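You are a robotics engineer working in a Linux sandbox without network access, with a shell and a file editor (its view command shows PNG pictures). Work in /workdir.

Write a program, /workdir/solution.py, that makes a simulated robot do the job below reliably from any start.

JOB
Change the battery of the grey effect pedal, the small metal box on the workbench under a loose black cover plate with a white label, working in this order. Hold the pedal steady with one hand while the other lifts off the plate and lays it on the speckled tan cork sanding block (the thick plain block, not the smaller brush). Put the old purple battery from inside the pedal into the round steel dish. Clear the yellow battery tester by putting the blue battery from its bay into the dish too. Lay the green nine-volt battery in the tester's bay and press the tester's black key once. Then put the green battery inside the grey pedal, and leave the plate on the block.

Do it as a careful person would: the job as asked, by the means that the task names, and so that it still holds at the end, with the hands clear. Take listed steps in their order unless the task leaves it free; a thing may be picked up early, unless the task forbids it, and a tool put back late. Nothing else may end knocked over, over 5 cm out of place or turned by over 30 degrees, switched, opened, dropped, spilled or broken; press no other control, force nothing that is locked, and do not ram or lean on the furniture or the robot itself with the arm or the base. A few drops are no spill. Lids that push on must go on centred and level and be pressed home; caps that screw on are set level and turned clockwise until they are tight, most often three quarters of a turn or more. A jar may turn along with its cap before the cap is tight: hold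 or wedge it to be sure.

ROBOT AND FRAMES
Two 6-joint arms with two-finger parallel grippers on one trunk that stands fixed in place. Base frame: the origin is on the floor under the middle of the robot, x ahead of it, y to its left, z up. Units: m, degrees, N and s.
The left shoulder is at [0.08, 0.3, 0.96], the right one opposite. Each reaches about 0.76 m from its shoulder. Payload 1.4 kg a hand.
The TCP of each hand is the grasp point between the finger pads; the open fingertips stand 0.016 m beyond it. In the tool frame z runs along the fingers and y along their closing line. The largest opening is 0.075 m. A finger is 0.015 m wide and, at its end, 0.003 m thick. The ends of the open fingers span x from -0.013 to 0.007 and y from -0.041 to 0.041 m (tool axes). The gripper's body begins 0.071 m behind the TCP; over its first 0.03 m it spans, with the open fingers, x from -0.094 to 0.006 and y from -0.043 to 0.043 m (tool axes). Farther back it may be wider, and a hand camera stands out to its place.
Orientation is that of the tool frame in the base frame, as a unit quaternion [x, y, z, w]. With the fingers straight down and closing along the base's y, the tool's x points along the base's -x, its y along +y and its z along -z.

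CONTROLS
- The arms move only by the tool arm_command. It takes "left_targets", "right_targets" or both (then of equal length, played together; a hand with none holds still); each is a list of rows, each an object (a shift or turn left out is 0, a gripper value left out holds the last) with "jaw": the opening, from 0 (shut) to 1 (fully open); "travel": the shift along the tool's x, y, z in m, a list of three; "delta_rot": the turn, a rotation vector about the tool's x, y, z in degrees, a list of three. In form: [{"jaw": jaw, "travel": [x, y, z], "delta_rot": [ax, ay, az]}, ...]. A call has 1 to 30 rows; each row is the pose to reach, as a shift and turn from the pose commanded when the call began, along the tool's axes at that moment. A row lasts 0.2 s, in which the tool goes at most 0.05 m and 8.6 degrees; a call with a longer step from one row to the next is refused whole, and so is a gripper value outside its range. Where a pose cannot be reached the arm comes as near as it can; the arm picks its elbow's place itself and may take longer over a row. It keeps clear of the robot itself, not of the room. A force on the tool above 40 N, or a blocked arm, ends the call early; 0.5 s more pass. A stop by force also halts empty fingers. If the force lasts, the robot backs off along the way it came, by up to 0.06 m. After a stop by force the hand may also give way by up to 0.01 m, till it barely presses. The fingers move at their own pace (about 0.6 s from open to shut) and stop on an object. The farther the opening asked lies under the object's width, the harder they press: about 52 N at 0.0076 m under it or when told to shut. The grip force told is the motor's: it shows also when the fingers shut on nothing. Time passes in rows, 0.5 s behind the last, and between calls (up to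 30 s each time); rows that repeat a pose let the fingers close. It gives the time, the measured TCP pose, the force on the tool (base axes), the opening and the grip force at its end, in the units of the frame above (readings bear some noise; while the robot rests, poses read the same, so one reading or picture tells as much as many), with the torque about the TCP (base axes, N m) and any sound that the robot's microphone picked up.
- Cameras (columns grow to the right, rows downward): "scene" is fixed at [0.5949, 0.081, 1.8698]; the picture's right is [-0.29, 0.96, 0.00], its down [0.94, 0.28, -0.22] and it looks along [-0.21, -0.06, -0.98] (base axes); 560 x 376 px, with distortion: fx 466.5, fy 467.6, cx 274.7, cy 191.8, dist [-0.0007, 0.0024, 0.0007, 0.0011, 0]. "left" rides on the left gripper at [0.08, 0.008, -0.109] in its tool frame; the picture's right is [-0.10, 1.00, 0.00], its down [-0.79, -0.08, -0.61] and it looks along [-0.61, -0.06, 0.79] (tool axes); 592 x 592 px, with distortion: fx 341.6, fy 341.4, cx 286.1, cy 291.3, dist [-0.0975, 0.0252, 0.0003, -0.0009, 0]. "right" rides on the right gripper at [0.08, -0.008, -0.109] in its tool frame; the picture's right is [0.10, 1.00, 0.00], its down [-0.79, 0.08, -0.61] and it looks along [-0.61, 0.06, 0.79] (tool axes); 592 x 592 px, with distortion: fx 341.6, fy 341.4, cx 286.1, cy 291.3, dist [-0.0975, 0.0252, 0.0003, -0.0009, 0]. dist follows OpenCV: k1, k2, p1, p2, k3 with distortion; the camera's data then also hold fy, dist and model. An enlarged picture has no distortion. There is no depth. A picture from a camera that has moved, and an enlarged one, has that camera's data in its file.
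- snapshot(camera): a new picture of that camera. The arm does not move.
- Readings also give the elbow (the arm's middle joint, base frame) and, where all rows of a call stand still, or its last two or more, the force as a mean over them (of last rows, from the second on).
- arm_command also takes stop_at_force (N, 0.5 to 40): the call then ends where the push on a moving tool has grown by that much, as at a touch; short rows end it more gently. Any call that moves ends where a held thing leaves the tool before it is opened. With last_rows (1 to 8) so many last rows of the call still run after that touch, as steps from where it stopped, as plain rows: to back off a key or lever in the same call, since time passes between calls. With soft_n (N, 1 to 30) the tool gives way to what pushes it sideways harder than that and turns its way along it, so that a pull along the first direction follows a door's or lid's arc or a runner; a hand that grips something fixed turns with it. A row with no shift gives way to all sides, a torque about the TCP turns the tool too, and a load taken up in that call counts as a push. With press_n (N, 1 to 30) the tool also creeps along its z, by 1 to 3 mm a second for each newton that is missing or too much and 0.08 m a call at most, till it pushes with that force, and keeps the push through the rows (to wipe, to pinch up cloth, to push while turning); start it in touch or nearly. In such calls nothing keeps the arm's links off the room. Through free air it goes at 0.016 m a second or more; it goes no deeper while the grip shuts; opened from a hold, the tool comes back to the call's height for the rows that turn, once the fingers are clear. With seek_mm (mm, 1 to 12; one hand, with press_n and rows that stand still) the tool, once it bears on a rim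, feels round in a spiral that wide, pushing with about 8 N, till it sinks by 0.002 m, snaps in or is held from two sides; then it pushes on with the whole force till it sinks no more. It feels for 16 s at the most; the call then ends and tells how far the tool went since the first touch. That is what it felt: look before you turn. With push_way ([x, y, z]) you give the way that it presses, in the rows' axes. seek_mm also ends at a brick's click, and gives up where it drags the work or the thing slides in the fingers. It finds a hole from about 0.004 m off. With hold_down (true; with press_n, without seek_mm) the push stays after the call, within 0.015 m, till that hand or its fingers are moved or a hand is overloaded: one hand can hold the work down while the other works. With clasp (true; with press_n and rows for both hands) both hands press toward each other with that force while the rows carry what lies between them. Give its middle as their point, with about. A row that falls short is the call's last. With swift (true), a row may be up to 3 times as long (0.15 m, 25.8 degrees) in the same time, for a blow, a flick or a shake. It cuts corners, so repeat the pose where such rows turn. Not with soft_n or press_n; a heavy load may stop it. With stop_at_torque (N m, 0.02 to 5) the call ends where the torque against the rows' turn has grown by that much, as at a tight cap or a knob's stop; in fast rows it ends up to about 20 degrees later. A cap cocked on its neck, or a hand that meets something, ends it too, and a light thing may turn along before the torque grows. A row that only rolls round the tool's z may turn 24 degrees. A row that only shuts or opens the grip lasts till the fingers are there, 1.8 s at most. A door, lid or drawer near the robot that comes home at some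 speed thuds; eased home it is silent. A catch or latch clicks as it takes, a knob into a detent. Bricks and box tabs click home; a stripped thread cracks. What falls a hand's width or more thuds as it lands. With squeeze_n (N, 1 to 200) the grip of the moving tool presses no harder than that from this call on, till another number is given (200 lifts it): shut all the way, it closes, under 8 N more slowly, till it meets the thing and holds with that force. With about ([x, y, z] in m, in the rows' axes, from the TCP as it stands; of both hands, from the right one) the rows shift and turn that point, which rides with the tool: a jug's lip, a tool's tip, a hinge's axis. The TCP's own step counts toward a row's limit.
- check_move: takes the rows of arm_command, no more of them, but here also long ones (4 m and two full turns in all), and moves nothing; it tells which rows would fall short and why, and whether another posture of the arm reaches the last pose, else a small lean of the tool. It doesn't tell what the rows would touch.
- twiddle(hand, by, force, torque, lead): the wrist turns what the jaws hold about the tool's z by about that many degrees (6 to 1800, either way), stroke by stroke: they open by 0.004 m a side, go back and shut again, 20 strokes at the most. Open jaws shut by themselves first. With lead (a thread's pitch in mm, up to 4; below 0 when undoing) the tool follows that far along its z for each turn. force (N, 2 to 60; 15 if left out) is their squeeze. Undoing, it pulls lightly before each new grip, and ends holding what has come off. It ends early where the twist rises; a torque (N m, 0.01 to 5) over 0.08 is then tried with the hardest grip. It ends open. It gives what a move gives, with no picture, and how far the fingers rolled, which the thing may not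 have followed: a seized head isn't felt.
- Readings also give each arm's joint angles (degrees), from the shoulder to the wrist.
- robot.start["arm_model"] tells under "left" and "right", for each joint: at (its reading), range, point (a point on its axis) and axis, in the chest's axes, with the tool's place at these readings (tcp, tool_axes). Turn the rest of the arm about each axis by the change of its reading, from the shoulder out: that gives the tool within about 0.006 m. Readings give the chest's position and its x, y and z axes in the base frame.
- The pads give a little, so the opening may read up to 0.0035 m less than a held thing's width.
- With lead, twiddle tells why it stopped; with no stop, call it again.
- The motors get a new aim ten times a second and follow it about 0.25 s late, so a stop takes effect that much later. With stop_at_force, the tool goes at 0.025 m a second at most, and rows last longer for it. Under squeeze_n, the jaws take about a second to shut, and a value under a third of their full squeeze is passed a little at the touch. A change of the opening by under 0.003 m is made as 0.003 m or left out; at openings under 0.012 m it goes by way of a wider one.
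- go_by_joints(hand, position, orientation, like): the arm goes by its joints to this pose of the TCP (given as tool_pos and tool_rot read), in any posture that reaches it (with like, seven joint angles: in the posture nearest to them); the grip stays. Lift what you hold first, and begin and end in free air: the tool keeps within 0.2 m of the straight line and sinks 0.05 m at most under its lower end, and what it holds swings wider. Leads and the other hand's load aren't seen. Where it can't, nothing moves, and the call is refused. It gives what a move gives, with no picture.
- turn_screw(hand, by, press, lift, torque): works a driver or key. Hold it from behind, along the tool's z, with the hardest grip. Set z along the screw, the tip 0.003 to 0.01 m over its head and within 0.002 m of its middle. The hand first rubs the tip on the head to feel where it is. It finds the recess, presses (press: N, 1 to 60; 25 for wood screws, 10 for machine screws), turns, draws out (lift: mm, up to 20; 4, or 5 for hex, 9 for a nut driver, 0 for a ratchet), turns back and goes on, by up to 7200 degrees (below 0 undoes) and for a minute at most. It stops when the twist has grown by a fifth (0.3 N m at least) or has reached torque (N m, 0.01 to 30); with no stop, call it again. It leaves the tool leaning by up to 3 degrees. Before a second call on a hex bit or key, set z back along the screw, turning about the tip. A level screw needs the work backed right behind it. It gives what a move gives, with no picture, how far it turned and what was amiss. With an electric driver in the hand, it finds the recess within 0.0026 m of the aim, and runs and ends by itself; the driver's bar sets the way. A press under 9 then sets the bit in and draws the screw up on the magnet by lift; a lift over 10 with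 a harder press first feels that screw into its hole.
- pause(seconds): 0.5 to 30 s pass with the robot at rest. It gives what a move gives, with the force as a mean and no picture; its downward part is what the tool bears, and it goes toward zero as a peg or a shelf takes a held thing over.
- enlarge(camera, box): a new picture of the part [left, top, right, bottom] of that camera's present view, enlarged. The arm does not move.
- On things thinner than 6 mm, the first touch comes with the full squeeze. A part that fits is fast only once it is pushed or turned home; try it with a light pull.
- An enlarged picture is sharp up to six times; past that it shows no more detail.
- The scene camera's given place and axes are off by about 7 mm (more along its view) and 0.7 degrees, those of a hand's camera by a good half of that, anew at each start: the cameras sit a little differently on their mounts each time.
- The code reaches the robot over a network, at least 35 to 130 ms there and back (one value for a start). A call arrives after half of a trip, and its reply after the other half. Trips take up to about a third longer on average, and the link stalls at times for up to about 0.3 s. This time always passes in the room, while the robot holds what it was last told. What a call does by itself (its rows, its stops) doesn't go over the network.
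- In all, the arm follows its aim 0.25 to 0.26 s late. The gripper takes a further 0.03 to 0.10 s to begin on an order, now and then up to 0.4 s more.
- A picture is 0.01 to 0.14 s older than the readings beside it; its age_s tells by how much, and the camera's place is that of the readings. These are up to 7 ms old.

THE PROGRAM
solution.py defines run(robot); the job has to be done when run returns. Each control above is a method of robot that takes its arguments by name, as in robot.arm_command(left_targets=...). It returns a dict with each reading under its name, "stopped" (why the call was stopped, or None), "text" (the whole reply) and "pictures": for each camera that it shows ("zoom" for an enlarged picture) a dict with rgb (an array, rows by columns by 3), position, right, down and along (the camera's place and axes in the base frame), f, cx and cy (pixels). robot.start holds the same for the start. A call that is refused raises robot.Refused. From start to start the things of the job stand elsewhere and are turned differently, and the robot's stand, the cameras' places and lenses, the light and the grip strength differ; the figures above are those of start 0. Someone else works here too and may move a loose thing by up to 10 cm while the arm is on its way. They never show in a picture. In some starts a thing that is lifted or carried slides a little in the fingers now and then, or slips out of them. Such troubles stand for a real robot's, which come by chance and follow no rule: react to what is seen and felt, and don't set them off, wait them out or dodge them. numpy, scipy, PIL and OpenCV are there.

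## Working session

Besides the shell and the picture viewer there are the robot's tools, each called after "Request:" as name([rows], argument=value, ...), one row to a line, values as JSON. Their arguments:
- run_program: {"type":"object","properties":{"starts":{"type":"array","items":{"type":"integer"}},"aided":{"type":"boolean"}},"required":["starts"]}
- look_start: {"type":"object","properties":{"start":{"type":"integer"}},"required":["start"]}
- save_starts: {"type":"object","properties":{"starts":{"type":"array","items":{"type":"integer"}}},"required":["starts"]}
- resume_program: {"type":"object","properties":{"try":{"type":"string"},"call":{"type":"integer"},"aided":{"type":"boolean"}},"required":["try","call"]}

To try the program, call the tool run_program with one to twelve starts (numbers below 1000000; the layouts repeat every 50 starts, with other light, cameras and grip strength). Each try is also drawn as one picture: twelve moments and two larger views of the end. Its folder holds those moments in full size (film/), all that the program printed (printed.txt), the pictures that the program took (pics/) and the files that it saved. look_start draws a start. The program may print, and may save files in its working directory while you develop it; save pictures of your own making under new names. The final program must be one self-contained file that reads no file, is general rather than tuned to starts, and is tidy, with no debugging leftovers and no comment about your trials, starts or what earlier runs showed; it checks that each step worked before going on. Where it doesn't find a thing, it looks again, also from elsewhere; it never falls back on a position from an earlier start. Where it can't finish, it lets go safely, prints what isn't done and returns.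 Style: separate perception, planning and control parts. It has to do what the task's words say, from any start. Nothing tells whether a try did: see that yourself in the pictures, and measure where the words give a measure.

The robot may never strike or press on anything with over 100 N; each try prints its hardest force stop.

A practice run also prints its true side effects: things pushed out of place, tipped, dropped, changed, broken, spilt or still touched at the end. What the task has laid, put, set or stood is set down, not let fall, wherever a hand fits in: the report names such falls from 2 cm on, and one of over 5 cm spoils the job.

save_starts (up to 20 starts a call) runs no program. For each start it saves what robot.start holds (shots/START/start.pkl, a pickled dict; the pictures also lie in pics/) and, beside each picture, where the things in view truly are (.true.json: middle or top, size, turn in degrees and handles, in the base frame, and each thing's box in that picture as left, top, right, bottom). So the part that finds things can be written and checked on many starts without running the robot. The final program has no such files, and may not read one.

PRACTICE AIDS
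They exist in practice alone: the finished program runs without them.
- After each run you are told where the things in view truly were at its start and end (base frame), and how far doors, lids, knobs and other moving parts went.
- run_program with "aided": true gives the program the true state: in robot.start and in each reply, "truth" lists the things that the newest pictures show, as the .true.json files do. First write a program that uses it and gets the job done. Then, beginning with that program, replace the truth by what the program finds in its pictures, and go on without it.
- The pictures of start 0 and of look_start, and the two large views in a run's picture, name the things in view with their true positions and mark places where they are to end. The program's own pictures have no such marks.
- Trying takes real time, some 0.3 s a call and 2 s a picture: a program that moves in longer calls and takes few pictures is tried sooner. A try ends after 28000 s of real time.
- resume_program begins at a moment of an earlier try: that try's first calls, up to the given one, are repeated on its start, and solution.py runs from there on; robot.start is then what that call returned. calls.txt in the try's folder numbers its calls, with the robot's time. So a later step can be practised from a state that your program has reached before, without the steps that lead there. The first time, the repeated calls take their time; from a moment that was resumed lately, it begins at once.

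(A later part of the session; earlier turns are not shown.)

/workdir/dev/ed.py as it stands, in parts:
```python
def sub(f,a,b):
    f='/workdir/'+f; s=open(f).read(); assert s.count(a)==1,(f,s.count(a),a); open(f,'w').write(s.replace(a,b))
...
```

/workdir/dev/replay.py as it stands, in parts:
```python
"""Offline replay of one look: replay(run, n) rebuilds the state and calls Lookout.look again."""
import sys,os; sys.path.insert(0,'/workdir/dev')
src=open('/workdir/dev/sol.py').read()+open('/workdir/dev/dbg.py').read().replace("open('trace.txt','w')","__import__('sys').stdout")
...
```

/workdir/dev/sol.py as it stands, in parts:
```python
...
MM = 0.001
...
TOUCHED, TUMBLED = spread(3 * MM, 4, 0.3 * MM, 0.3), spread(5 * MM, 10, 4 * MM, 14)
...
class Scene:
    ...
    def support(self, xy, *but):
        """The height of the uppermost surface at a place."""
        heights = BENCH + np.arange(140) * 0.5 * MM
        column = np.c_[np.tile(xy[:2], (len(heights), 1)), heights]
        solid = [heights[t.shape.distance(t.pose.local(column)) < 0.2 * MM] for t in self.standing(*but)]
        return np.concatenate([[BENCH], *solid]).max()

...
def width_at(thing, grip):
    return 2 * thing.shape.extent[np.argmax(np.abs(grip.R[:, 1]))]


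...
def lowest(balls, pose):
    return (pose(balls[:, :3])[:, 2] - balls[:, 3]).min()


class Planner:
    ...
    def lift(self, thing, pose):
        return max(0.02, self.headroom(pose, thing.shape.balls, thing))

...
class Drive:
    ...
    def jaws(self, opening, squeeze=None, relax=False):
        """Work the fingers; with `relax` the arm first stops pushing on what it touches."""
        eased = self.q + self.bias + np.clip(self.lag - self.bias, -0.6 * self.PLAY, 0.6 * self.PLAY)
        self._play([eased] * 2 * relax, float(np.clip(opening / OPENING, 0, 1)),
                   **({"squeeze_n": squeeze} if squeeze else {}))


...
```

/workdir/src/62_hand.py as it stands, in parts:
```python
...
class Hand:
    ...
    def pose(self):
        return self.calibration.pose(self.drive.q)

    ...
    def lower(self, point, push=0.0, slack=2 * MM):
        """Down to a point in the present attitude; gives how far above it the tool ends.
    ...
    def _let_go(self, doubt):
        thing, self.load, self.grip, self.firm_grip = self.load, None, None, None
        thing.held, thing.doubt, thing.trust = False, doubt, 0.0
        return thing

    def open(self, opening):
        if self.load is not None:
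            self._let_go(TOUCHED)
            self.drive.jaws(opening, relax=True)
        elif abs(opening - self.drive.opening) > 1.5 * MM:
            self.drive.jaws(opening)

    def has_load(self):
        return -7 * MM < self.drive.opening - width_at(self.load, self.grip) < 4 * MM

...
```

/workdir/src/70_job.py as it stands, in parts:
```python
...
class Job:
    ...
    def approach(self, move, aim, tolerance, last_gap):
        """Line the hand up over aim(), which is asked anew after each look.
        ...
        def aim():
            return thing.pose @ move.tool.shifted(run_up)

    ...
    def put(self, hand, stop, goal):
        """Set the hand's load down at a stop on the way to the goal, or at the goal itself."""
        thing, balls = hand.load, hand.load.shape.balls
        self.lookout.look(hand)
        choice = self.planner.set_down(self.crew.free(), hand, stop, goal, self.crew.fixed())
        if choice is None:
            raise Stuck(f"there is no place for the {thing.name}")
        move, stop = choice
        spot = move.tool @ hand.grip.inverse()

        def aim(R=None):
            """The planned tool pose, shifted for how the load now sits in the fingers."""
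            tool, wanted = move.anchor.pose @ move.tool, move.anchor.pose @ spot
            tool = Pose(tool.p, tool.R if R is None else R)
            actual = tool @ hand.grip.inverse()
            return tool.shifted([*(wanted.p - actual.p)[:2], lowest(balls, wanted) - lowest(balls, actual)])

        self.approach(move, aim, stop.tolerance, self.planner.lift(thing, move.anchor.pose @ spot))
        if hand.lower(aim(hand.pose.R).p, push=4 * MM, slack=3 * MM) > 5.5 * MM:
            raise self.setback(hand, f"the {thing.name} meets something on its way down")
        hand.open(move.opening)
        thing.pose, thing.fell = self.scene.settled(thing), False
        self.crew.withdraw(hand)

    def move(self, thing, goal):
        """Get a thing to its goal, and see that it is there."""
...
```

```bash
cd /workdir; cat src/20_shapes.py; cat dev/dbg.py
```

```text
# ======================================================================================
# Shapes of the things and of the hand (mm, about each thing's middle)
# ======================================================================================

def _chroma(weights):
    return lambda rgb: 3 * (rgb @ np.float32(weights)) / (rgb.sum(-1) + 45)


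def _light(rgb):
    return rgb.mean(-1) / (0.35 * rgb.mean() + 35)


def _cork(rgb):
    """Brightness with the dark specks of cork filled in."""
    return cv2.morphologyEx(_light(rgb), cv2.MORPH_CLOSE,
                            cv2.getStructuringElement(cv2.MORPH_ELLIPSE, (7, 7)))


def _speckle(rgb):
    """Where a tan surface is rough in all directions, as cork is and wood grain is not."""
    shade, bends = np.log(rgb[..., 2] + 20), []
    for step in ((2, 0), (0, 2), (1, 1), (1, -1)):
        beside = np.roll(shade, step, (0, 1)) + np.roll(shade, np.negative(step), (0, 1))
        bends.append(cv2.GaussianBlur(np.abs(2 * shade - beside), (0, 0), 1.5))
    rough, tan = np.min(bends, 0), ramp(CHANNELS["warm"](rgb), 0.3, 0.6)
    usual = np.median(rough[tan >= min(0.5, tan.max())])
    mask = cv2.morphologyEx(np.float32(ramp(rough / (usual + 1e-6), 1.7, 3.0) * tan),
                            cv2.MORPH_CLOSE, np.ones((7, 7)))
    mask = cv2.erode(cv2.medianBlur(mask, 5), np.ones((3, 3)))
    return cv2.GaussianBlur(mask, (0, 0), 0.8) + 0.5 * _cork(rgb)


# Picture channels, each scaled so that a clear edge is a step of about 1.
CHANNELS = {
    "light": _light,
    "cork": _cork,
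    "speckle": _speckle,
    "backdrop": lambda rgb: (2 * rgb[..., 0] - rgb[..., 2]) / (0.7 * rgb.mean() + 70),
    "warm": _chroma([2.0, 0.0, -2.0]),
    "yellow": _chroma([0.0, 2.0, -2.0]),
    "green": _chroma([-1.0, 1.3, -0.3]),
    "blue": _chroma([-0.7, -0.3, 1.0]),
    "purple": _chroma([0.4, -1.8, 1.4]),
}
CHANNEL_NAMES = list(CHANNELS)

# The bench's wood (red, green, blue), and each battery's range of hue and least saturation.
WOOD = np.array([1.25, 1.0, 0.71])
TINTS = {"green": (128, 190, 0.10), "blue": (205, 237, 0.22), "purple": (243, 320, 0.15)}


def tint(rgb, colour):
    """How much each pixel has of a battery's colour, from 0 to 1."""
    hue, saturation, value = np.moveaxis(cv2.cvtColor(rgb, cv2.COLOR_RGB2HSV), -1, 0)
    low, high, least = TINTS[colour]
    return (ramp(saturation * value / (value + 12), 0.6 * least, 1.4 * least)
            * ramp(hue, low - 5, low + 5) * ramp(hue, high + 5, high - 5))


# The floor of the tester's bay, the top of its key, and the floor of the pedal's compartment.
BAY, KEY, COMPARTMENT = np.array([(-26, -18, 1), (35, -18.2, 18), (29, 0, -8)]) * MM


def within(xs, ys):
    return lambda x, y: (x >= xs[0]) & (x <= xs[1]) & (y >= ys[0]) & (y <= ys[1])


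def around(half_x, half_y):
    return within((-half_x, half_x), (-half_y, half_y))


def disc(radius):
    return lambda x, y: np.hypot(x, y) <= radius


class Shape:
    """What a thing looks like (edges, patches on its top) and the room that it takes (boxes)."""

    STEP = 3.0

    def __init__(self, period=180, colour=None):
        """`period`: the turn (degrees) after which the top view is about the same again."""
        self.period, self.colour = period, colour
        self.twins = [Pose()] + [Pose(X * -3 * MM * bool(colour), turn(Z, 180))] * (period == 180)
        self.rows, self.patches, self.boxes = [], [], []
        self.side_rows = self.middles = self.halves = self.extent = self.foot = self.balls = None

    def edge(self, a, b, face, side, channel, sign, radius=None):
        a, b = np.array(a, float), np.array(b, float)
        count = max(1, round(np.linalg.norm(b - a) / self.STEP))
        for share in (np.arange(count) + 0.5) / count:
            self.rows.append(np.r_[(a + (b - a) * share) * MM, unit(b - a), face, side,
                                   -1.0 if radius is None else radius * MM,
                                   CHANNEL_NAMES.index(channel), sign])
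        return self

    def line(self, a, b, z, channel, sign):
        """A level line; the channel changes by `sign` from its left to its right."""
        side = unit(np.array([b[1] - a[1], a[0] - b[0], 0.0]))
        return self.edge((*a, z), (*b, z), Z, side, channel, sign)

    def rectangle(self, xs, ys, z, channel, sign, corner=1.0):
        """A level rectangle; the channel changes by `sign` from inside to outside."""
        corners = np.array([(xs[0], ys[0]), (xs[1], ys[0]), (xs[1], ys[1]), (xs[0], ys[1])], float)
        for a, b in zip(corners, np.roll(corners, -1, 0)):
            self.line(a + unit(b - a) * corner, b - unit(b - a) * corner, z, channel, sign)
        return self

    def circle(self, x, y, z, radius, channel, sign):
        count = int(np.clip(2 * np.pi * radius / self.STEP, 10, 90))
        angles = np.linspace(0, 2 * np.pi, count + 1)
        ring = np.c_[x + radius * np.cos(angles), y + radius * np.sin(angles)]
        for a, b in zip(ring, ring[1:]):
            self.line(a, b, z, channel, sign)
        return self

    def socket(self, middle, radius):
        """A dark round hole in a wall that faces -y."""
        ring = [turn(Y, angle)[:, 0] for angle in range(0, 361, 36)]
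        for a, b in zip(ring, ring[1:]):
            self.edge(middle + radius * a, middle + radius * b, -Y, unit(a + b), "light", 1)
        return self

    def outline(self, xs, ys, zs, radius, channel, sign, corner=None):
        """The silhouette of a box with rounded edges (`corner`: radius of the upright ones)."""
        limits, axes = np.array([xs, ys, zs], float), np.eye(3)
        corner = radius if corner is None else corner
        for k in range(3):
            i, j = (k + 1) % 3, (k + 2) % 3
            r, trim = (corner, radius) if k == 2 else (radius, corner)
            for si, sj in itertools.product((-1, 1), repeat=2):
                a = np.zeros(3)
                a[i], a[j] = limits[i, int(si > 0)] - si * r, limits[j, int(sj > 0)] - sj * r
                self.edge(a + axes[k] * (limits[k, 0] + trim), a + axes[k] * (limits[k, 1] - trim),
                           axes[i] * si, axes[j] * sj, channel, sign, r)
        return self

    def patch(self, look, weight, area, hole=None):
        """Part of the top view that has (weight > 0) or lacks a look; areas test x, y."""
        self.patches.append((look, weight, area, hole or (lambda x, y: x != x)))
        return self

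    def box(self, xs, ys, zs):
        self.boxes.append(np.array([xs, ys, zs], float).T * MM)
        return self

    def done(self):
        self.rows = np.array(self.rows)
        boxes = np.array(self.boxes).reshape(-1, 2, 3)
        self.middles, self.halves = boxes.mean(1), (boxes[:, 1] - boxes[:, 0]) / 2
        self.extent, self.foot = np.abs(boxes).max((0, 1), initial=0), -boxes[..., 2].min(initial=0)
        grid = np.array(list(itertools.product(np.linspace(-1, 1, 9), np.linspace(-1, 1, 5), (-1, 1))))
        self.balls = np.c_[grid * self.extent, np.zeros(len(grid))]
        return self

    def distance(self, points):
        """Signed distance of points (in the thing's frame) from its solid parts."""
        over = np.abs(points[:, None] - self.middles) - self.halves
        return (np.linalg.norm(np.maximum(over, 0), axis=2) + np.minimum(over.max(2), 0)).min(1)

    def blocks(self, eye, points, swell):
        """Which of the sight lines from eye to points pass through the solid parts, swollen."""
        ray = (points - eye)[:, None]
        ray = np.where(np.abs(ray) < 1e-9, 1e-9, ray)
        core = np.maximum(self.halves + swell, 0.2 * MM)
        a, b = (self.middles - core - eye) / ray, (self.middles + core - eye) / ray
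        enter, leave = np.minimum(a, b).max(2), np.maximum(a, b).min(2)
        return ((enter < leave) & (enter > 0) & (enter < 1)).any(1)


class DishShape(Shape):
    RIM, FLOOR, TOP, BOTTOM, WALL = 75.0, 62.0, 21.0, -7.5, 5.0

    def distance(self, points):
        flat, half = np.c_[np.hypot(points[:, 0], points[:, 1]), points[:, 2]] / MM, self.WALL / 2
        section = np.array([(0, self.BOTTOM - half), (self.FLOOR + half, self.BOTTOM - half),
                            (self.RIM - half, self.TOP - half)])
        nearest = []
        for a, way in zip(section, np.diff(section, axis=0)):
            share = np.clip((flat - a) @ way / (way @ way), 0, 1)
            nearest.append(np.linalg.norm(flat - a - share[:, None] * way, axis=1))
        return (np.min(nearest, 0) - half) * MM

    def blocks(self, eye, points, swell):
        heights = np.linspace(self.BOTTOM + 1, self.TOP - 1, 12) * MM
        share = (heights - eye[2]) / np.minimum(points[:, 2:] - eye[2], -1e-6)
        reach = np.linalg.norm(eye[:2] + share[..., None] * (points - eye)[:, None, :2], axis=2)
        inside = reach < np.linspace(self.FLOOR + 1.5, self.RIM - 3, 12) * MM
        return (inside & (share < 1)).any(1) & (~inside & (share < 1)).any(1)


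def plate_shape():
    shape = Shape().rectangle((-35, 35), (-15.7, 15.7), 2.8, "light", -1)
    for s in (1, -1):
        shape.line((-50 * s, -34.8 * s), (50 * s, -34.8 * s), 1.8, "light", 1)
        shape.line((58.8 * s, -25.5 * s), (58.8 * s, 25.5 * s), 1.8, "light", 1)
    for sx, sy in itertools.product((1, -1), repeat=2):
        shape.circle(54.8 * sx, 30.8 * sy, 1.5, 1.6, "light", 1)
    shape.patch("dark", 0.7, around(56, 32), around(38, 19)).patch("dark", -0.5, around(33, 13))
    shape.patch("pale", 0.3, around(33, 13)).patch("dark", -0.3, around(70, 46), around(62, 38))
    return shape.box((-60, 60), (-36, 36), (-1.5, 1.5)).done()


def pedal_shape():
    """Seen from low down, the sockets in its side tell how far off it is."""
    shape = Shape().outline((-61, 61), (-37, 37), (-11, 24), 0.8, "warm", 1, corner=6)
    shape.rectangle((-58, 58), (-34, 34), 24, "light", 1, corner=4)
    side = Shape().socket((8, -37.5, 0), 3.1).socket((-4, -37.5, 0), 1.9).socket((-24, -40, -2), 2.4)
    shape.side_rows = np.array(shape.rows + side.rows)
    for s in (1, -1):
        shape.box(sorted((58 * s, 61 * s)), (-37, 37), (-11, 24))
        shape.box((-61, 61), sorted((34 * s, 37 * s)), (-11, 24))
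    shape.patch("wood", -1, around(59, 35)).patch("wood", 1, around(78, 54), around(66, 42))
    shape.box((-32, -16), (-43, -37), (-10, 6))
    return shape.box((-61, 61), (-37, 37), (-11, -8)).box((-55, 55), (-31, 31), (-24, -11)).done()


def tester_shape():
    shape = Shape(360).rectangle((-48.5, 1.5), (8.6, 30.6), 13.6, "light", -1)
    shape.rectangle((-51.8, 4.8), (6.1, 33), 13.4, "yellow", 1, corner=2)
    shape.circle(35, -18.2, 17, 7.8, "yellow", 1)
    shape.outline((-59.6, 60.1), (-40.3, 39.7), (-11, 13), 2.5, "yellow", -1)
    # Along the bay and the key the case is lower than its overall box.
    shape.rows = [r for r in shape.rows if r[12] < 0 or r[1] > 0 or r[2] < 0]
    shape.patch("yellow", 1, around(58, 38), within((-56, 6), (-36, 34)))
    shape.patch("yellow", -0.5, within((-50, 3), (7, 32)))
    shape.patch("yellow", -0.7, around(72, 52), around(63, 43))
    shape.box((-60, 60), (-40, 40), (-13, 1)).box((-60, 60), (-1, 40), (1, 13))
    shape.box((1, 60), (-35, -1), (1, 13)).box((27, 43), (-26, -10), (13, 18))
    return shape.box((-60, 18), (-40, -35), (1, 9)).box((-60, -55), (-35, -1), (1, 9)).done()


def block_shape():
    """From above its bright top tells best, from low down its rough silhouette."""
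    side = Shape().outline((-55, 55), (-31, 31), (-15, 15), 2.0, "speckle", -1)
    # Smooth sandpaper covers the lower part of the long sides.
    side.rows = [r for r in side.rows if r[2] > 0 or abs(r[4]) > 0.5]
    for s in (1, -1):
        side.edge((-53, 31 * s, 2), (53, 31 * s, 2), s * Y, -Z, "speckle", -1)
    shape = Shape().rectangle((-54.5, 54.5), (-30.5, 30.5), 14, "cork", -1, corner=4)
    shape.side_rows = np.array(side.rows)
    shape.patch("speckled", 1, around(52, 28)).patch("speckled", -1, around(70, 46), around(59, 35))
    return shape.box((-55, 55), (-31, 31), (-15, 15)).done()


def dish_shape():
    shape = DishShape(1).circle(0, 0, DishShape.TOP, DishShape.RIM + 0.5, "warm", 1)
    shape.patch("pale", 1, disc(72)).patch("pale", -1, disc(92), disc(78))
    return shape.box((-75, 75), (-75, 75), (-21, 21)).done()


def battery_shape(colour):
    """The terminals are at the +x end, the print on the +z face."""
    shape = Shape(colour=colour).outline((-24, 21), (-13, 13), (-8.5, 8.5), 2.0, colour, -1)
    shape.patch(colour, 1.3, within((-23, 20), (-12, 12)))
    shape.patch(colour, -1.3, within((-34, 31), (-23, 23)), within((-26, 23), (-15, 15)))
    return shape.box((-24, 24), (-13, 13), (-8.5, 8.5)).done()


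def fingers_shape(opening):
    """The outlines of both fingertips as the hand's camera sees them, in the tool frame."""
    shape = Shape()
    shape.STEP = 1.2
    for s in (1, -1):
        def at(x, y, z):
            return x, s * (opening / MM / 2 + y), z
        for a, b, side in ((at(6.5, 3.2, 13), at(6.5, 6.8, -12), s * Y),
                           (at(6.0, 0.3, 15.8), at(6.0, 2.5, 15.8), Z),
                           (at(5.0, 0, 16), at(-4, 0, 16), -s * Y),
                           (at(-6, 0, 15), at(-28, 0.5, -9), -s * Y)):
            shape.edge(a, b, X, side, "backdrop", 1)
    return shape.done()


# ---- debugging harness (not part of the final program)
import pickle, time, traceback, builtins
np.set_printoptions(suppress=True,precision=1,linewidth=200)
_out=open('trace.txt','w')
def note(*a): builtins.print(*a,file=_out,flush=True)
_NAMES={'grey effect pedal':'pedal','pedal base plate':'plate','battery tester':'tester','sanding block':'block','steel parts dish':'dish','old nine-volt battery':'purple battery','blue nine-volt battery':'blue battery','green nine-volt battery':'green battery'}
class Spy:
    def __init__(s,robot): s.r=robot; s.start=robot.start; s.Refused=robot.Refused; s.n=0; s.truth={}; s.pic=None; s.views=[]
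    def __getattr__(s,n):
        def f(**k):
            r=getattr(s.r,n)(**k); s.n+=1
            for t in r.get('truth',[]) or []:
                if t['name'] in _NAMES: s.truth[_NAMES[t['name']]]=t
            if r.get('pictures'): s.pic=list(r['pictures'].values())[0]; s.picn=s.n
            if n=='arm_command':
                h='left' if 'left_targets' in k else 'right'; rows=k[h+'_targets']
                extra=[f'{kk}={str(v)[:160]}' for kk,v in r.items() if v and not kk.startswith(('left_','right_','chest','text','pictures','clock','truth','left joints','right joints'))]
                note(f"   #{s.n} t={r['clock']:.0f} {h} rows={len(rows)}",f"jaw={rows[-1]['jaw']*75:.1f}" if 'jaw' in rows[-1] else '',np.array(r[h+'_tool_pos'])*1e3,'w=%.1f g=%.0f F='%(r[h+'_gripper_width']*1e3,r[h+'_gripper_force']),np.array(r[h+'_contact_force']),*extra)
            return r
        return f
def _ypr(T):
    y=T.R[:,1]; yaw=math.degrees(math.atan2(-y[0],y[1])); f=turn(Z,yaw)[:,0]; z=T.R[:,2]
    return f'yaw {yaw:.0f} pitch {math.degrees(math.atan2(z@f,-z[2])):.0f} roll {math.degrees(math.asin(y[2])):.0f}'
def _mv(m):
    if m is None: return 'None'
    T=m.anchor.pose@m.tool
    return f'{m.hand.side} {m.anchor.name} cost {m.cost:.2f} at {T.p*1e3} {_ypr(T)} open {m.opening*1e3:.0f}'
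def _wrap(cls,name,before=None,after=None):
    f=getattr(cls,name)
    def g(self,*a,**k):
        if before: before(self,*a,**k)
        t=time.process_time(); r=f(self,*a,**k)
        if after: after(self,r,time.process_time()-t,*a,**k)
        return r
    setattr(cls,name,g)
_fits=[]
for _n in('search','refine'): _wrap(Fit,_n,after=lambda f,r,t,*a,**k:_fits.append(f) if not _fits or _fits[-1] is not f else None)
def _draw(job,tag):
    if not _fits: return
    im=np.uint8(255*(_fits[-1].view.rgb[:,:,::-1]/255)**0.8); im[_fits[-1].view.covered]//=2; im=cv2.resize(im,None,fx=1.5,fy=1.5,interpolation=cv2.INTER_CUBIC); done=set()
    for f in _fits[::-1]:
        for t,e in zip(f.things,f.edges()):
            if t.name in done or not len(e): continue
            done.add(t.name); o,s=e.match(f.view,2)
            for p,oo,ss in zip(e.pixels,o,s):
                q=(p+.5)*1.5-.5; cv2.circle(im,(int(q[0]*16),int(q[1]*16)),16,(0,255,0) if ss>.5 and abs(oo)<1.5 else (0,0,255),-1,cv2.LINE_AA,4)
    cv2.imwrite(f'v{job.robot.picn:03d}_{tag}.jpg',im,[1,88])
def _things(job,seen):
    Q={}
    for f in _fits:
        for t in f.things:
            if t.name in f.matched: Q[t.name]=(f.quality(t),f.seen[t.name])
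    o=[]
    for t in job.scene.things:
        if t.name in Q:
            tr=job.robot.truth.get(t.name); e=''
            if tr and t.pose is not None: e=f" e{(t.pose.p-tr['centre'])*1e3}{wrap(t.pose.yaw-tr['yaw'],360 if 'batt' in t.name else 180):.0f}" if t.name!='dish' else f" e{(t.pose.p-tr['centre'])*1e3}"
            o.append(f"{t.name[:3]}{'' if t in seen else '*' if t.held else '?'} {Q[t.name][0]:.2f}/{Q[t.name][1]}{e}")
    return ' | '.join(o)
_looks=[]
def _save(L,kind,hand,w):
    def P(p): return None if p is None else (p.p.copy(),p.R.copy())
    _looks.append(dict(kind=kind,side=hand and hand.side,wanted=[t.name for t in w],opened=not L.scene.covered(L.scene.pedal),things=[(t.name,P(t.pose),t.doubt.copy(),t.held) for t in L.scene.things],trust={t.name:t.trust for t in L.scene.things},
        hands={h.side:dict(q=h.drive.q.copy(),opening=h.drive.opening,state=h.calibration.state.copy(),cov=h.calibration.cov.copy(),last=h.calibration.last,mount=P(h.mount),gains=h.gains,load=h.load and h.load.name,grip=P(h.grip),firm=P(h.firm_grip)) for h in L.crew.hands},gains=L.gains))
def _keep(L):
    p=dict(L.robot.pic); p['rgb']=cv2.imencode('.jpg',p['rgb'][:,:,::-1],[1,97,cv2.IMWRITE_JPEG_SAMPLING_FACTOR,cv2.IMWRITE_JPEG_SAMPLING_FACTOR_444])[1]
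    _looks[-1].update(pic=p,n=L.robot.picn,truth=dict(L.robot.truth),after=[(t.name,t.pose and (t.pose.p,t.pose.R)) for t in L.scene.things])
def _prelook(job,hand,*w): _fits.clear(); hand.before=hand.pose; _save(job,'look',hand,w)
def _look(job,seen,t,hand,*w):
    note(f'  look #{job.robot.picn} {hand.side} {t:.1f}s/m{hand.calibration.spare(hand.pose):.0f} corr',hand.before.twist_to(hand.pose)*np.r_[[1e3]*3,[57.3]*3],_things(job,seen)); _draw(job,hand.side); _keep(job)
    if hand.load is not None: G=hand.grip.inverse(); note('     grip',G.p*1e3,'SLID' if hand.grip is hand.firm_grip else '',_ypr(hand.pose),'load tilt',np.degrees(np.arcsin(hand.load.pose.R[2,:2])))
_wrap(Lookout,'look',_prelook,_look)
_wrap(Lookout,'survey',lambda j:(_fits.clear(),j.crew.park(*j.crew.idle()),_save(j,'survey',None,())),lambda j,seen,t:(note(f'  survey #{j.robot.picn} {t:.1f}s',_things(j,seen)),_draw(j,'scene'),_keep(j)))
_wrap(Hand,'calibrate_mount',lambda h:_fits.clear(),lambda h,r,t:note('  mount',h.side,r,h.mount.p*1e3,_fits[-1].quality(_fits[-1].things[0])))
_wrap(Hand,'steer',lambda h,g,tol:note('  steer miss',h.miss(g)*[1e3,1e3,1e3,1],'angle %.1f'%h.pose.gap(g)[1]))
_wrap(Hand,'lower',None,lambda h,r,t,p,*a,**k:note('  lowered; off by',(h.pose.p-p)*1e3,a,k))
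_wrap(Job,'approach',lambda j,m,*a,**k:note(' approach',_mv(m)))
_wrap(Planner,'next_carry',None,lambda j,r,t,*a:note(f' plan {t:.1f}s',r and (_mv(r[0]),'->',r[1].anchor.name,getattr(r[1],'places',[''])[0])))
_wrap(Job,'move',lambda j,t,*a,**k:note('MOVE',t.name))
_wrap(Lookout,'inspect',lambda j,t,*a,**k:note('INSPECT',t.name))
def print(*a): builtins.print(*a); note('PRINT',*a)
def main(spy): Job(spy).run()
def run(robot):
    t=time.time(); spy=Spy(robot)
    try: main(spy)
    except Exception: note(traceback.format_exc()); builtins.print(traceback.format_exc()[-500:])
    pickle.dump(dict(start={k:v for k,v in robot.start.items() if k!='pictures'},looks=_looks),open('looks.pkl','wb'))
    note('TRUTH',*[f"{k[:3]} {np.array(v['centre'])*1e3} yaw {v.get('yaw')} tilt {v.get('tilt')};" for k,v in spy.truth.items()])
    builtins.print('real time %.0f'%(time.time()-t))
```

```bash
cd /workdir; cat > /tmp/e1.py <<'EOF'
import sys; sys.path.insert(0,'/workdir/dev')
from ed import *
sub('src/62_hand.py','''    def open(self, opening):
        if self.load is not None:
            self._let_go(TOUCHED)
            self.drive.jaws(opening, relax=True)
''','''    def open(self, opening):
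        if self.load is not None:
            width, eased = width_at(self.load, self.grip), opening - 3.2 * MM
            self._let_go(TOUCHED)
            self.drive.jaws(opening, relax=True)
            # Fingers that stay short are wedged between two walls, and would take them along.
            if self.drive.opening < opening - 0.7 * MM and eased > width:
                self.drive.jaws(eased)
''')
sub('src/70_job.py','''        self.approach(move, aim, stop.tolerance, self.planner.lift(thing, move.anchor.pose @ spot))
        if hand.lower(aim(hand.pose.R).p, push=4 * MM, slack=3 * MM) > 5.5 * MM:
''','''        rest = move.anchor.pose @ spot
        drop = lowest(balls, rest) - self.scene.support(rest.p)
        self.approach(move, aim, stop.tolerance, self.planner.lift(thing, rest))
        if hand.lower(aim(hand.pose.R).p, 4 * MM * (drop < 2 * MM), 3 * MM) > 5.5 * MM:
''')
EOF
python3 /tmp/e1.py; dev/build.sh dev/dbg.py; cd dev; OMP_NUM_THREADS=1 timeout 500 python3 t25.py 025_start39 025_start4 025_start31 025_start35 2>&1 | tail -20
```

```text
025_start39 [514.  -53.4 904. ] 7.5 
    right pedal cost 3.02 at [567.1 -89.6 934.9] yaw 54 pitch 45 roll 0 open 22 
    left plate cost 4.32 at [432.2 -47.6 936.4] yaw 0 pitch 40 roll 0 open 75 [-25.7  -0.   -0. ]
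025_start4 [522.4 -65.7 904. ] 7.1 
    right pedal cost 2.85 at [ 574.9 -102.8  934.9] yaw 53 pitch 45 roll 0 open 22 
    left plate cost 6.22 at [441.2 -58.7 936.4] yaw -1 pitch 40 roll -0 open 75 [-25.7  -0.   -0. ]
025_start31 [512.3  11.7 904. ] 8.5 
    right pedal cost 2.84 at [565.1 -24.9 934.9] yaw 54 pitch 45 roll 0 open 22 
    left plate cost 3.15 at [431.3  18.7 936.8] yaw -0 pitch 35 roll 0 open 75 [-25.9  -0.   -0. ]
025_start35 [518.5 -28.3 904. ] 2.2 
    right pedal cost 3.10 at [570.8 -65.7 934.9] yaw 53 pitch 45 roll 0 open 22 
    left plate cost 3.20 at [437.9 -20.8 936.8] yaw -1 pitch 35 roll 0 open 75 [-25.9  -0.   -0. ]
```

```bash
cd /workdir; cat src/10_geometry.py src/30_vision.py src/32_search.py
```

```text
import collections
import functools
import heapq
import itertools
import math

import cv2
import numpy as np
from scipy.spatial.distance import cdist
from scipy.spatial.transform import Rotation

# ======================================================================================
# Geometry
# ======================================================================================

MM = 0.001
BENCH = 0.88
OPENING = 0.075
X, Y, Z = np.eye(3)
FINGERS_DOWN = np.diag([-1.0, 1.0, -1.0])


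def turn(axis, degrees):
    return Rotation.from_rotvec(np.asarray(axis, float) * math.radians(degrees)).as_matrix()


def rotvec(matrix):
    return Rotation.from_matrix(matrix).as_rotvec()


def unit(v):
    return v / np.maximum(np.linalg.norm(v, axis=-1, keepdims=True), 1e-12)


def ramp(values, low, high):
    return np.clip((values - low) / (high - low), 0, 1)


def wrap(degrees, period=360.0):
    return (degrees + period / 2) % period - period / 2


def lean(yaw, pitch, roll=0.0):
    """Tool axes: fingers down, rolled sideways, swung ahead by pitch, all turned by yaw."""
    return turn(Z, yaw) @ turn(Y, -pitch) @ turn(X, roll) @ FINGERS_DOWN


class Pose:
    """A rigid placement, or an array of them; `a @ b` chains two and `a(points)` maps points."""

    def __init__(self, p=(0.0, 0.0, 0.0), R=np.eye(3)):
        self.p, self.R = np.array(p, float), np.array(R, float)

    @staticmethod
    def stack(poses):
        return Pose(np.reshape([pose.p for pose in poses], (-1, 3)),
                    np.reshape([pose.R for pose in poses], (-1, 3, 3)))

    def __getitem__(self, index):
        return Pose(self.p[index], self.R[index])

    def __matmul__(self, other):
        return Pose(self.p + (self.R @ other.p[..., None])[..., 0], self.R @ other.R)

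    def __call__(self, points):
        return np.asarray(points, float) @ self.R.T + self.p

    def inverse(self):
        return Pose(-self.R.T @ self.p, self.R.T)

    def local(self, points):
        return (np.asarray(points, float) - self.p) @ self.R

    def shifted(self, by):
        return Pose(self.p + by, self.R)

    def raised(self, by):
        return self.shifted(Z * by)

    def nudged(self, twist):
        """Shifted by twist[:3] and turned about its own origin by twist[3:] (base axes)."""
        return Pose(self.p + twist[:3], Rotation.from_rotvec(twist[3:]).as_matrix() @ self.R)

    def twist_to(self, other):
        return np.r_[other.p - self.p, rotvec(other.R @ self.R.T)]

    def toward(self, other, share):
        return self.nudged(self.twist_to(other) * share)

    def gap(self, other):
        """Distance and angle (degrees) to another pose."""
        twist = self.twist_to(other)
        return np.linalg.norm(twist[:3]), math.degrees(np.linalg.norm(twist[3:]))

    @property
    def yaw(self):
        return math.degrees(math.atan2(self.R[1, 0], self.R[0, 0]))


def spread(shift, degrees, lift=None, tilt=None):
    """Covariance of a twist; height and tilt may have spreads of their own."""
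    lift, tilt = shift if lift is None else lift, degrees if tilt is None else tilt
    return np.diag(np.r_[shift, shift, lift, np.radians([tilt, tilt, degrees])] ** 2 + 1e-14)


# ======================================================================================
# Perception: pictures, and fitting shapes to them
# ======================================================================================

# How well the pose of a thing is known: from afar, from close by, after a touch, after a fall.
ROUGH, FINE = spread(4 * MM, 4, 0, 0), spread(0.8 * MM, 0.8, 0, 0)
TOUCHED, TUMBLED = spread(3 * MM, 4, 0.3 * MM, 0.3), spread(5 * MM, 10, 4 * MM, 14)


class View:
    """One picture with its lens, and the pose at which its camera is believed to be."""

    def __init__(self, picture, gains=1.0):
        self.rgb = np.float32(picture["rgb"] * gains)
        axes = np.array([picture["right"], picture["down"], picture["along"]]).T
        self.pose = Pose(picture["position"], Rotation.from_matrix(axes).as_matrix())
        self.focal = np.array([picture["f"], picture.get("fy", picture["f"])])
        self.centre = np.array([picture["cx"], picture["cy"]])
        self.dist = picture.get("dist", np.zeros(5))
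        self.size = np.array(self.rgb.shape[1::-1])
        self.covered = np.zeros(self.rgb.shape[:2], bool)
        self._cache = {}

    def project(self, points, pose=None):
        local = (pose or self.pose).local(points)
        depth = np.maximum(local[..., 2], 1e-3)
        x, y = np.clip(local[..., 0] / depth, -1e3, 1e3), np.clip(local[..., 1] / depth, -1e3, 1e3)
        k1, k2, p1, p2, k3 = self.dist
        r = np.minimum(x * x + y * y, 2.5)
        gain = 1 + r * (k1 + r * (k2 + r * k3))
        bent = (x * gain + 2 * p1 * x * y + p2 * (r + 2 * x * x),
                y * gain + 2 * p2 * x * y + p1 * (r + 2 * y * y))
        return np.stack(bent, -1) * self.focal + self.centre

    def shows(self, pixels, border=4):
        inside = ((pixels > border) & (pixels < self.size - 1 - border)).all(-1)
        u, v = np.moveaxis(np.clip(pixels, 0, self.size - 1).astype(int), -1, 0)
        return inside & ~self.covered[v, u]

    def cover(self, points, radii):
        """Mark the hull of these balls as hidden."""
        depth = self.pose.local(points)[:, 2]
        ahead = depth > 0.02
        if ahead.any():
            ring = np.exp(1j * np.arange(8) * np.pi / 4).view(float).reshape(-1, 2)
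            rims = (self.project(points[ahead])[:, None]
                    + ring * (radii[ahead] * self.focal[0] / depth[ahead])[:, None, None])
            hull = cv2.convexHull(np.int32(np.clip(rims, -5000, 5000)).reshape(-1, 2))
            cv2.fillConvexPoly(self.covered.view(np.uint8), hull, 1)

    def balance(self):
        """Take the colour cast out of the picture, going by the bench's wood; gives the gains."""
        bench = np.mgrid[0.36:0.7:0.005, -0.4:0.4:0.005, BENCH:1].reshape(3, -1).T
        pixels = self.project(bench)
        u, v = pixels[self.shows(pixels)].astype(int).T
        ratios = self.rgb[v, u] / np.maximum(self.rgb[v, u, 1:2], 1)
        wood = ratios[(ratios[:, 0] - ratios[:, 2] > 0.15) & (self.rgb[v, u, 1] > 50)]
        gains = np.clip(WOOD / np.median(wood, 0), 0.8, 1.2) ** 0.65 if len(wood) > 200 else 1.0
        self.rgb, self._cache = np.float32(self.rgb * gains), {}
        return gains

    def channel(self, name):
        if name not in self._cache:
            self._cache[name] = np.float32(CHANNELS[name](cv2.GaussianBlur(self.rgb, (0, 0), 0.7)))
        return self._cache[name]

    def sample(self, image, pixels):
        pixels = np.float32(np.clip(pixels, -1e4, 1e4))
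        return cv2.remap(image, pixels[..., 0], pixels[..., 1], cv2.INTER_LINEAR,
                         borderMode=cv2.BORDER_REPLICATE)

    def response(self, channel, sector, shrink):
        """How much of an edge faces the way of `sector` (of 16), in a shrunk picture."""
        key = (channel, sector, shrink)
        if key not in self._cache:
            if (channel, shrink) not in self._cache:
                small = cv2.resize(self.channel(channel), None, fx=1 / shrink, fy=1 / shrink,
                                   interpolation=cv2.INTER_AREA)
                self._cache[channel, shrink] = [cv2.Sobel(small, cv2.CV_32F, *d) / 4
                                                for d in ((1, 0), (0, 1))]
            gx, gy = self._cache[channel, shrink]
            c, s = math.cos(sector * np.pi / 8), math.sin(sector * np.pi / 8)
            edge = np.clip((gx * c + gy * s - np.abs(gy * c - gx * s) - 0.04) / 0.45, 0, 1)
            edge = cv2.GaussianBlur(cv2.dilate(edge, np.ones((2, 2)), anchor=(0, 0)), (0, 0), 0.8)
            self._cache[key] = edge
        return self._cache[key]


class Thing:
    """A shape with the pose at which it is believed to be (None while that is unknown).

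    `doubt` is that pose's covariance and `trust` the best match that a close picture gave it.
    A hand also has a `spine`, the middle line of its arm.
    """

    def __init__(self, name, shape, pose=None, spine=None):
        self.name, self.shape, self.pose, self.spine = name, shape, pose, spine
        self.doubt, self.trust, self.held, self.fell = ROUGH, 0.0, False, False

    @property
    def measured(self):
        return self.pose is not None and self.doubt[0, 0] < (2 * MM) ** 2

    @property
    def top(self):
        return self.pose(self.shape.balls[:, :3])[:, 2].max()

    def at(self, pose):
        return Thing(self.name, self.shape, pose)


def in_sight(view, camera, points, owner, others):
    """Which of the points on a thing are in the picture, hidden neither by it nor by others."""
    keep = view.shows(view.project(points, camera)) & (camera.local(points)[:, 2] > 0.03)
    ends = points + unit(camera.p - points) * 2.5 * MM
    for thing in (owner, *others):
        if keep.any():
            keep[keep] = ~thing.shape.blocks(thing.pose.local(camera.p), thing.pose.local(ends[keep]),
                                             -1.2 * MM if thing is owner else 0.5 * MM)
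    return keep


class Edges:
    """The edge samples of a thing that a camera should see."""

    def __init__(self, view, camera, thing, others=()):
        rows, pose = thing.shape.rows, thing.pose
        if thing.shape.side_rows is not None and unit(camera.p - pose.p)[2] < 0.56:
            rows = thing.shape.side_rows
        points = pose(rows[:, 0:3])
        tangent, face, side = (rows[:, k:k + 3] @ pose.R.T for k in (3, 6, 9))
        sight = unit(camera.p - points)
        facing, siding = (face * sight).sum(1), (side * sight).sum(1)
        rounded = rows[:, 12] >= 0
        outward = unit(np.cross(tangent, sight))
        outward *= np.sign((outward * (face + side)).sum(1))[:, None]
        points += outward * np.maximum(rows[:, 12:13], 0)
        side = np.where(rounded[:, None], outward, side)
        keep = np.where(rounded, facing * siding < 0, facing > 0.12)
        self.possible = max(1, keep.sum())
        keep[keep] = in_sight(view, camera, points[keep], thing, others)
        self.points, self.pixels = points[keep], view.project(points[keep], camera)
        self.along = unit(view.project(self.points + tangent[keep] * 1e-4, camera) - self.pixels)
        across = view.project(self.points + side[keep] * 1e-4, camera) - self.pixels
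        self.normal = self.along[:, ::-1] * [1, -1]
        self.normal *= (np.sign((self.normal * across).sum(1)) * rows[keep, 14])[:, None]
        self.channels = rows[keep, 13].astype(int)

    def __len__(self):
        return len(self.points)

    def match(self, view, reach):
        """Offset along each normal to the likeliest edge in the picture, and its strength."""
        steps = np.arange(-math.ceil(reach) - 2.0, math.ceil(reach) + 2.5, 0.5)
        line = self.pixels[:, None] + steps[:, None] * self.normal[:, None]
        profile = np.zeros(line.shape[:2])
        for index in np.unique(self.channels):
            mine, image = self.channels == index, view.channel(CHANNEL_NAMES[index])
            profile[mine] = np.mean([view.sample(image, line[mine] + k * self.along[mine, None])
                                     for k in (-1.5, 0.0, 1.5)], 0)
        rise = profile[:, 4:] - profile[:, :-4]
        left, mid, right, steps = rise[:, :-2], rise[:, 1:-1], rise[:, 2:], steps[3:-3]
        worth = np.sqrt(np.maximum(mid, 0)) * np.exp(-0.5 * (steps / reach) ** 2)
        best = np.argmax(worth * ((mid >= left) & (mid > right)), 1)
        a, b, c = (v[np.arange(len(best)), best] for v in (left, mid, right))
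        peak = (b >= a) & (b > c)
        offset = steps[best] + 0.25 * (c - a) / np.maximum(2 * b - a - c, 1e-6) * peak
        return offset, np.clip((b - 0.04) / 0.16, 0, 1) * peak


class Fit:
    """Joint fit of a camera's pose and of things' poses to the edges in one picture.

    `subjects` pairs each thing with the covariance of its pose; `others` only hide edges.
    """

    def __init__(self, view, camera_spread, subjects, others=(), camera=None):
        self.view, self.others = view, list(others)
        self.priors = [camera or view.pose] + [thing.pose for thing, _ in subjects]
        self.spreads = [camera_spread] + [cov for _, cov in subjects]
        self.things = [thing for thing, _ in subjects]
        self.poses = list(self.priors)
        self.matched, self.seen, self.shown, self.cost = {}, {}, {}, 0.0
        self.information = self._prior()[0]

    @property
    def camera(self):
        return self.poses[0]

    def _index(self, thing):
        return 1 + [subject.name for subject in self.things].index(thing.name)

    def pose_of(self, thing):
        return self.poses[self._index(thing)]

    def covariance(self, thing=None):
        """What doubt is left about a thing's pose, or about the camera's."""
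        k = 0 if thing is None else 6 * self._index(thing)
        return np.linalg.inv(self.information)[k:k + 6, k:k + 6]

    def _placed(self):
        return [thing.at(pose) for thing, pose in zip(self.things, self.poses[1:])]

    def _beside(self, thing):
        return [other for other in self._placed() + self.others if other.name != thing.name]

    def edges(self):
        return [Edges(self.view, self.camera, thing, self._beside(thing)) for thing in self._placed()]

    def colouring(self, thing):
        """The share of a battery's visible faces that have its colour."""
        grid = np.mgrid[-1:1:13j, -1:1:7j, -1:1:5j].reshape(3, -1).T
        normals = np.where(np.abs(grid) == 1, grid, 0)
        pose, face = self.pose_of(thing), np.abs(normals).sum(1) == 1
        points = pose(grid[face] * (thing.shape.extent - X * 1.5 * MM) - X * 1.5 * MM)
        facing = np.maximum((normals[face] @ pose.R.T * unit(self.camera.p - points)).sum(1), 0)
        facing *= in_sight(self.view, self.camera, points, thing.at(pose), self._beside(thing))
        colours = self.view.sample(self.view.rgb, self.view.project(points, self.camera)[None])
        return tint(colours, thing.shape.colour)[0] @ facing / max(facing.sum(), 1.0)

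    def _slopes(self, points, k):
        """Pixel motion of points on thing k for a twist of the camera and of that thing."""
        pixels = self.view.project(points, self.camera)
        shift = np.stack([(self.view.project(points + a * 1e-5, self.camera) - pixels) / 1e-5
                          for a in np.eye(3)], -1)
        slopes = np.zeros((len(points), 2, 6 * len(self.poses)))
        for index, sign in ((0, -1), (k + 1, 1)):
            arm = (points - self.poses[index].p)[:, None]
            slopes[..., 6 * index:6 * index + 6] = sign * np.concatenate(
                [shift, np.cross(arm, shift)], -1)
        return slopes

    def _prior(self):
        weight = np.zeros((6 * len(self.poses),) * 2)
        for k, cov in enumerate(self.spreads):
            weight[6 * k:6 * k + 6, 6 * k:6 * k + 6] = np.linalg.inv(cov)
        return weight, np.concatenate([a.twist_to(b) for a, b in zip(self.priors, self.poses)])

    def _step(self, slopes, offsets, weights):
        weight, drift = self._prior()
        self.information = slopes.T @ (slopes * weights[:, None]) + weight
        step = np.linalg.solve(self.information, slopes.T @ (offsets * weights) - weight @ drift)
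        self.poses = [pose.nudged(twist) for pose, twist in zip(self.poses, step.reshape(-1, 6))]

    def refine(self, reaches=(7, 5, 4, 3, 2, 1.5, 1.5)):
        for reach in reaches:
            parts = []
            for k, edges in enumerate(self.edges()):
                if len(edges):
                    offset, strength = edges.match(self.view, reach)
                    slopes = np.einsum("ni,nij->nj", edges.normal, self._slopes(edges.points, k))
                    parts.append((slopes, offset,
                                  strength / (1 + (2 * offset / reach) ** 2) / (0.6 + 0.4 * reach) ** 2))
            if parts:
                self._step(*map(np.concatenate, zip(*parts)))
        for thing, edges in zip(self.things, self.edges()):
            good = 0.0
            if len(edges):
                offset, strength = edges.match(self.view, 2.0)
                slack = 1.0 + 0.35 * MM * self.view.focal[0] / np.linalg.norm(
                    edges.points - self.camera.p, axis=1)
                good = (strength * np.exp(-0.5 * (offset / slack) ** 2)).sum()
            self.matched[thing.name], self.seen[thing.name] = good, len(edges)
            self.shown[thing.name] = len(edges) / edges.possible
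        weight, drift = self._prior()
        self.cost = drift @ weight @ drift
        return self

    def quality(self, thing):
        """The share of the thing's visible edges that the picture bears out."""
        return self.matched[thing.name] / max(self.seen[thing.name], 12)

    def search(self, draws=24, keep=3):
        """Refine from the best of several starts, each slid over the picture to fit."""
        random = np.random.default_rng(0)
        roots = [np.linalg.cholesky(cov) for cov in self.spreads]
        edges = self.edges()
        if not sum(map(len, edges)):
            return self.refine(())
        slopes = np.concatenate([self._slopes(e.points, k) for k, e in enumerate(edges)]).mean(0)
        wander = slopes @ np.linalg.inv(self._prior()[0]) @ slopes.T
        radius = float(np.clip(3 * math.sqrt(np.linalg.eigvalsh(wander)[-1]), 8, 150))
        extent = np.ptp(np.concatenate([e.pixels for e in edges]), axis=0).max()
        shrink = int(np.clip(extent / 45, 1, 4))
        starts = []
        for draw in range(draws):
            self.poses = [prior.nudged(root @ random.normal(size=6) * (draw > 0))
                          for prior, root in zip(self.priors, roots)]
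            self._slide(edges, None)
            found = self.edges()
            score, shift = self._best_shift(found, radius, shrink)
            if score > 0:
                self._slide(found, shift)
                weight, drift = self._prior()
                starts.append((score - 0.3 * drift @ weight @ drift, draw, self.poses))
        results = []
        for poses in [self.priors] + [s[2] for s in sorted(starts, reverse=True)[:keep]]:
            self.poses = poses
            self.refine((2 * shrink + 2, 1.5 * shrink + 1.5, 4, 3, 2))
            merit = sum(self.matched.values()) - 0.25 * sum(self.seen.values()) - 0.5 * self.cost
            results.append((merit, len(results), self.poses))
        self.poses = max(results)[2]
        return self.refine((3, 2, 1.5, 1.5))

    def _slide(self, edges, shift):
        """Move the poses so that the edges land `shift` pixels on (None: where `edges` were)."""
        slopes, offsets = [], []
        for k, e in enumerate(edges):
            if len(e):
                points = e.points if shift is not None else self.poses[k + 1](
                    self.priors[k + 1].local(e.points))
                slopes.append(self._slopes(points, k))
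                offsets.append(e.pixels - self.view.project(points, self.camera)
                               + (0 if shift is None else shift))
        slopes, offsets = np.concatenate(slopes), np.concatenate(offsets)
        if shift is None:
            slopes, offsets = slopes.mean(0), offsets.mean(0)
            cov = np.linalg.inv(self._prior()[0])
            step = cov @ slopes.T @ np.linalg.solve(slopes @ cov @ slopes.T + np.eye(2), offsets)
            self.poses = [p.nudged(t) for p, t in zip(self.poses, step.reshape(-1, 6))]
        else:
            self._step(slopes.reshape(-1, slopes.shape[-1]), offsets.ravel(),
                       np.full(offsets.size, 0.1))

    def _best_shift(self, edges, radius, shrink):
        r = math.ceil(radius / shrink)
        score = np.zeros((2 * r + 1, 2 * r + 1), np.float32)
        for e in edges:
            sectors = np.round(np.arctan2(e.normal[:, 1], e.normal[:, 0]) * 8 / np.pi).astype(int) % 16
            for (u, v), sector, channel in zip((e.pixels // shrink).astype(int), sectors, e.channels):
                patch = self.view.response(CHANNEL_NAMES[channel], sector, shrink)[
                    max(v - r, 0):v + r + 1, max(u - r, 0):u + r + 1]
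                top, left = max(r - v, 0), max(r - u, 0)
                score[top:top + patch.shape[0], left:left + patch.shape[1]] += patch
        v, u = np.unravel_index(score.argmax(), score.shape)
        return float(score[v, u]), np.array([u - r, v - r], float) * shrink


# ======================================================================================
# Perception: finding a thing anywhere on the bench
# ======================================================================================

class Overhead:
    """A picture redrawn as a map of a level plane (rows along x, columns along y)."""

    CORNER, CELLS, CELL = np.array([0.20, -0.48]), (260, 480), 2 * MM

    def __init__(self, view, camera, z):
        fine = np.stack(np.indices(2 * np.array(self.CELLS)), -1) * self.CELL / 2 + self.CORNER
        points = np.concatenate([fine - self.CELL / 4, np.full(fine.shape[:2] + (1,), z)], -1)
        pixels = view.project(points, camera)
        sight = unit(points - camera.p)
        self.valid = view.shows(pixels) & (sight @ camera.R[:, 2] > 0.3) & (sight[..., 2] < -0.2)
        self.rgb, self.z = view.sample(view.rgb, pixels), z
        self._looks = {}

    def _coarse(self, image):
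        return cv2.resize(np.float32(image), self.CELLS[::-1], interpolation=cv2.INTER_AREA)

    def look(self, name):
        """How much each cell has of a look, from 0 to 1."""
        if name not in self._looks:
            self._looks[name] = self._coarse(self._look(name) * self.valid)
        return self._looks[name]

    def _look(self, name):
        if name == "valid":
            return self.valid
        rgb = cv2.GaussianBlur(self.rgb, (0, 0), 1.0)
        if name in TINTS:
            return tint(rgb, name)
        warm, yellow, light = CHANNELS["warm"](rgb), CHANNELS["yellow"](rgb), rgb.mean(-1)
        bench = self.valid & (warm > 0.5)
        if not bench.any():
            return np.zeros_like(light)
        wood_warm, wood_yellow, wood_light = (np.median(v[bench]) for v in (warm, yellow, light))
        tan, light = ramp(warm / wood_warm, 0.45, 0.7), light / wood_light
        if name == "yellow":
            return ramp(yellow - wood_yellow, 0.35, 0.7)
        if name == "wood":
            return tan * ramp(yellow - wood_yellow, 0.7, 0.35)
        if name == "dark":
            return ramp(light, 0.9, 0.65) * (1 - tan)
        if name == "pale":
            return ramp(light, 0.55, 0.85) * (1 - tan)
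        blue = cv2.GaussianBlur(self.rgb[..., 1:].mean(-1), (0, 0), 0.8) / wood_light
        bends = [np.abs(cv2.filter2D(blue, -1, np.outer(*k))) for k in itertools.permutations(
            ([0, 0, 0, 1, 0, 0, 0], [-1, 0, 0, 2, 0, 0, -1]))]
        rough = cv2.medianBlur(np.float32(cv2.blur(np.minimum(*bends), (5, 5))), 5)
        return ramp(rough / np.median(rough[bench]), 1.5, 3.5) * tan * ramp(light, 0.6, 0.9)

    def spots(self, shape, count=4):
        """The places where the shape's patches fit best: (score, x, y, yaw), best first."""
        reach = int(np.linalg.norm(shape.extent[:2]) / self.CELL) + 12
        u, v = np.mgrid[-reach:reach + 1, -reach:reach + 1] * self.CELL / MM
        yaws = np.arange(0, shape.period, 15)
        scores = np.zeros((len(yaws), *self.CELLS), np.float32)
        for score, c, s in zip(scores, np.cos(np.radians(yaws)), np.sin(np.radians(yaws))):
            x, y = c * u + s * v, c * v - s * u
            for look, weight, area, hole in shape.patches:
                mask = np.float32(area(x, y) & ~hole(x, y))
                total, seen = (cv2.filter2D(self.look(name), -1, mask / mask.sum(),
                                            borderType=cv2.BORDER_CONSTANT) for name in (look, "valid"))
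                score += weight * total / np.maximum(seen, 0.7 if weight > 0 else 0.2)
        found = []
        for _ in range(count):
            k, i, j = np.unravel_index(scores.argmax(), scores.shape)
            found.append((float(scores[k, i, j]), *(self.CORNER + self.CELL * np.array([i, j])), yaws[k]))
            near = np.hypot(*(np.indices(self.CELLS).T - (i, j)).T) * self.CELL < shape.extent[0]
            scores[(np.abs(wrap(yaws - yaws[k], shape.period)) <= 45)[:, None, None] & near] = -1
        return found
```

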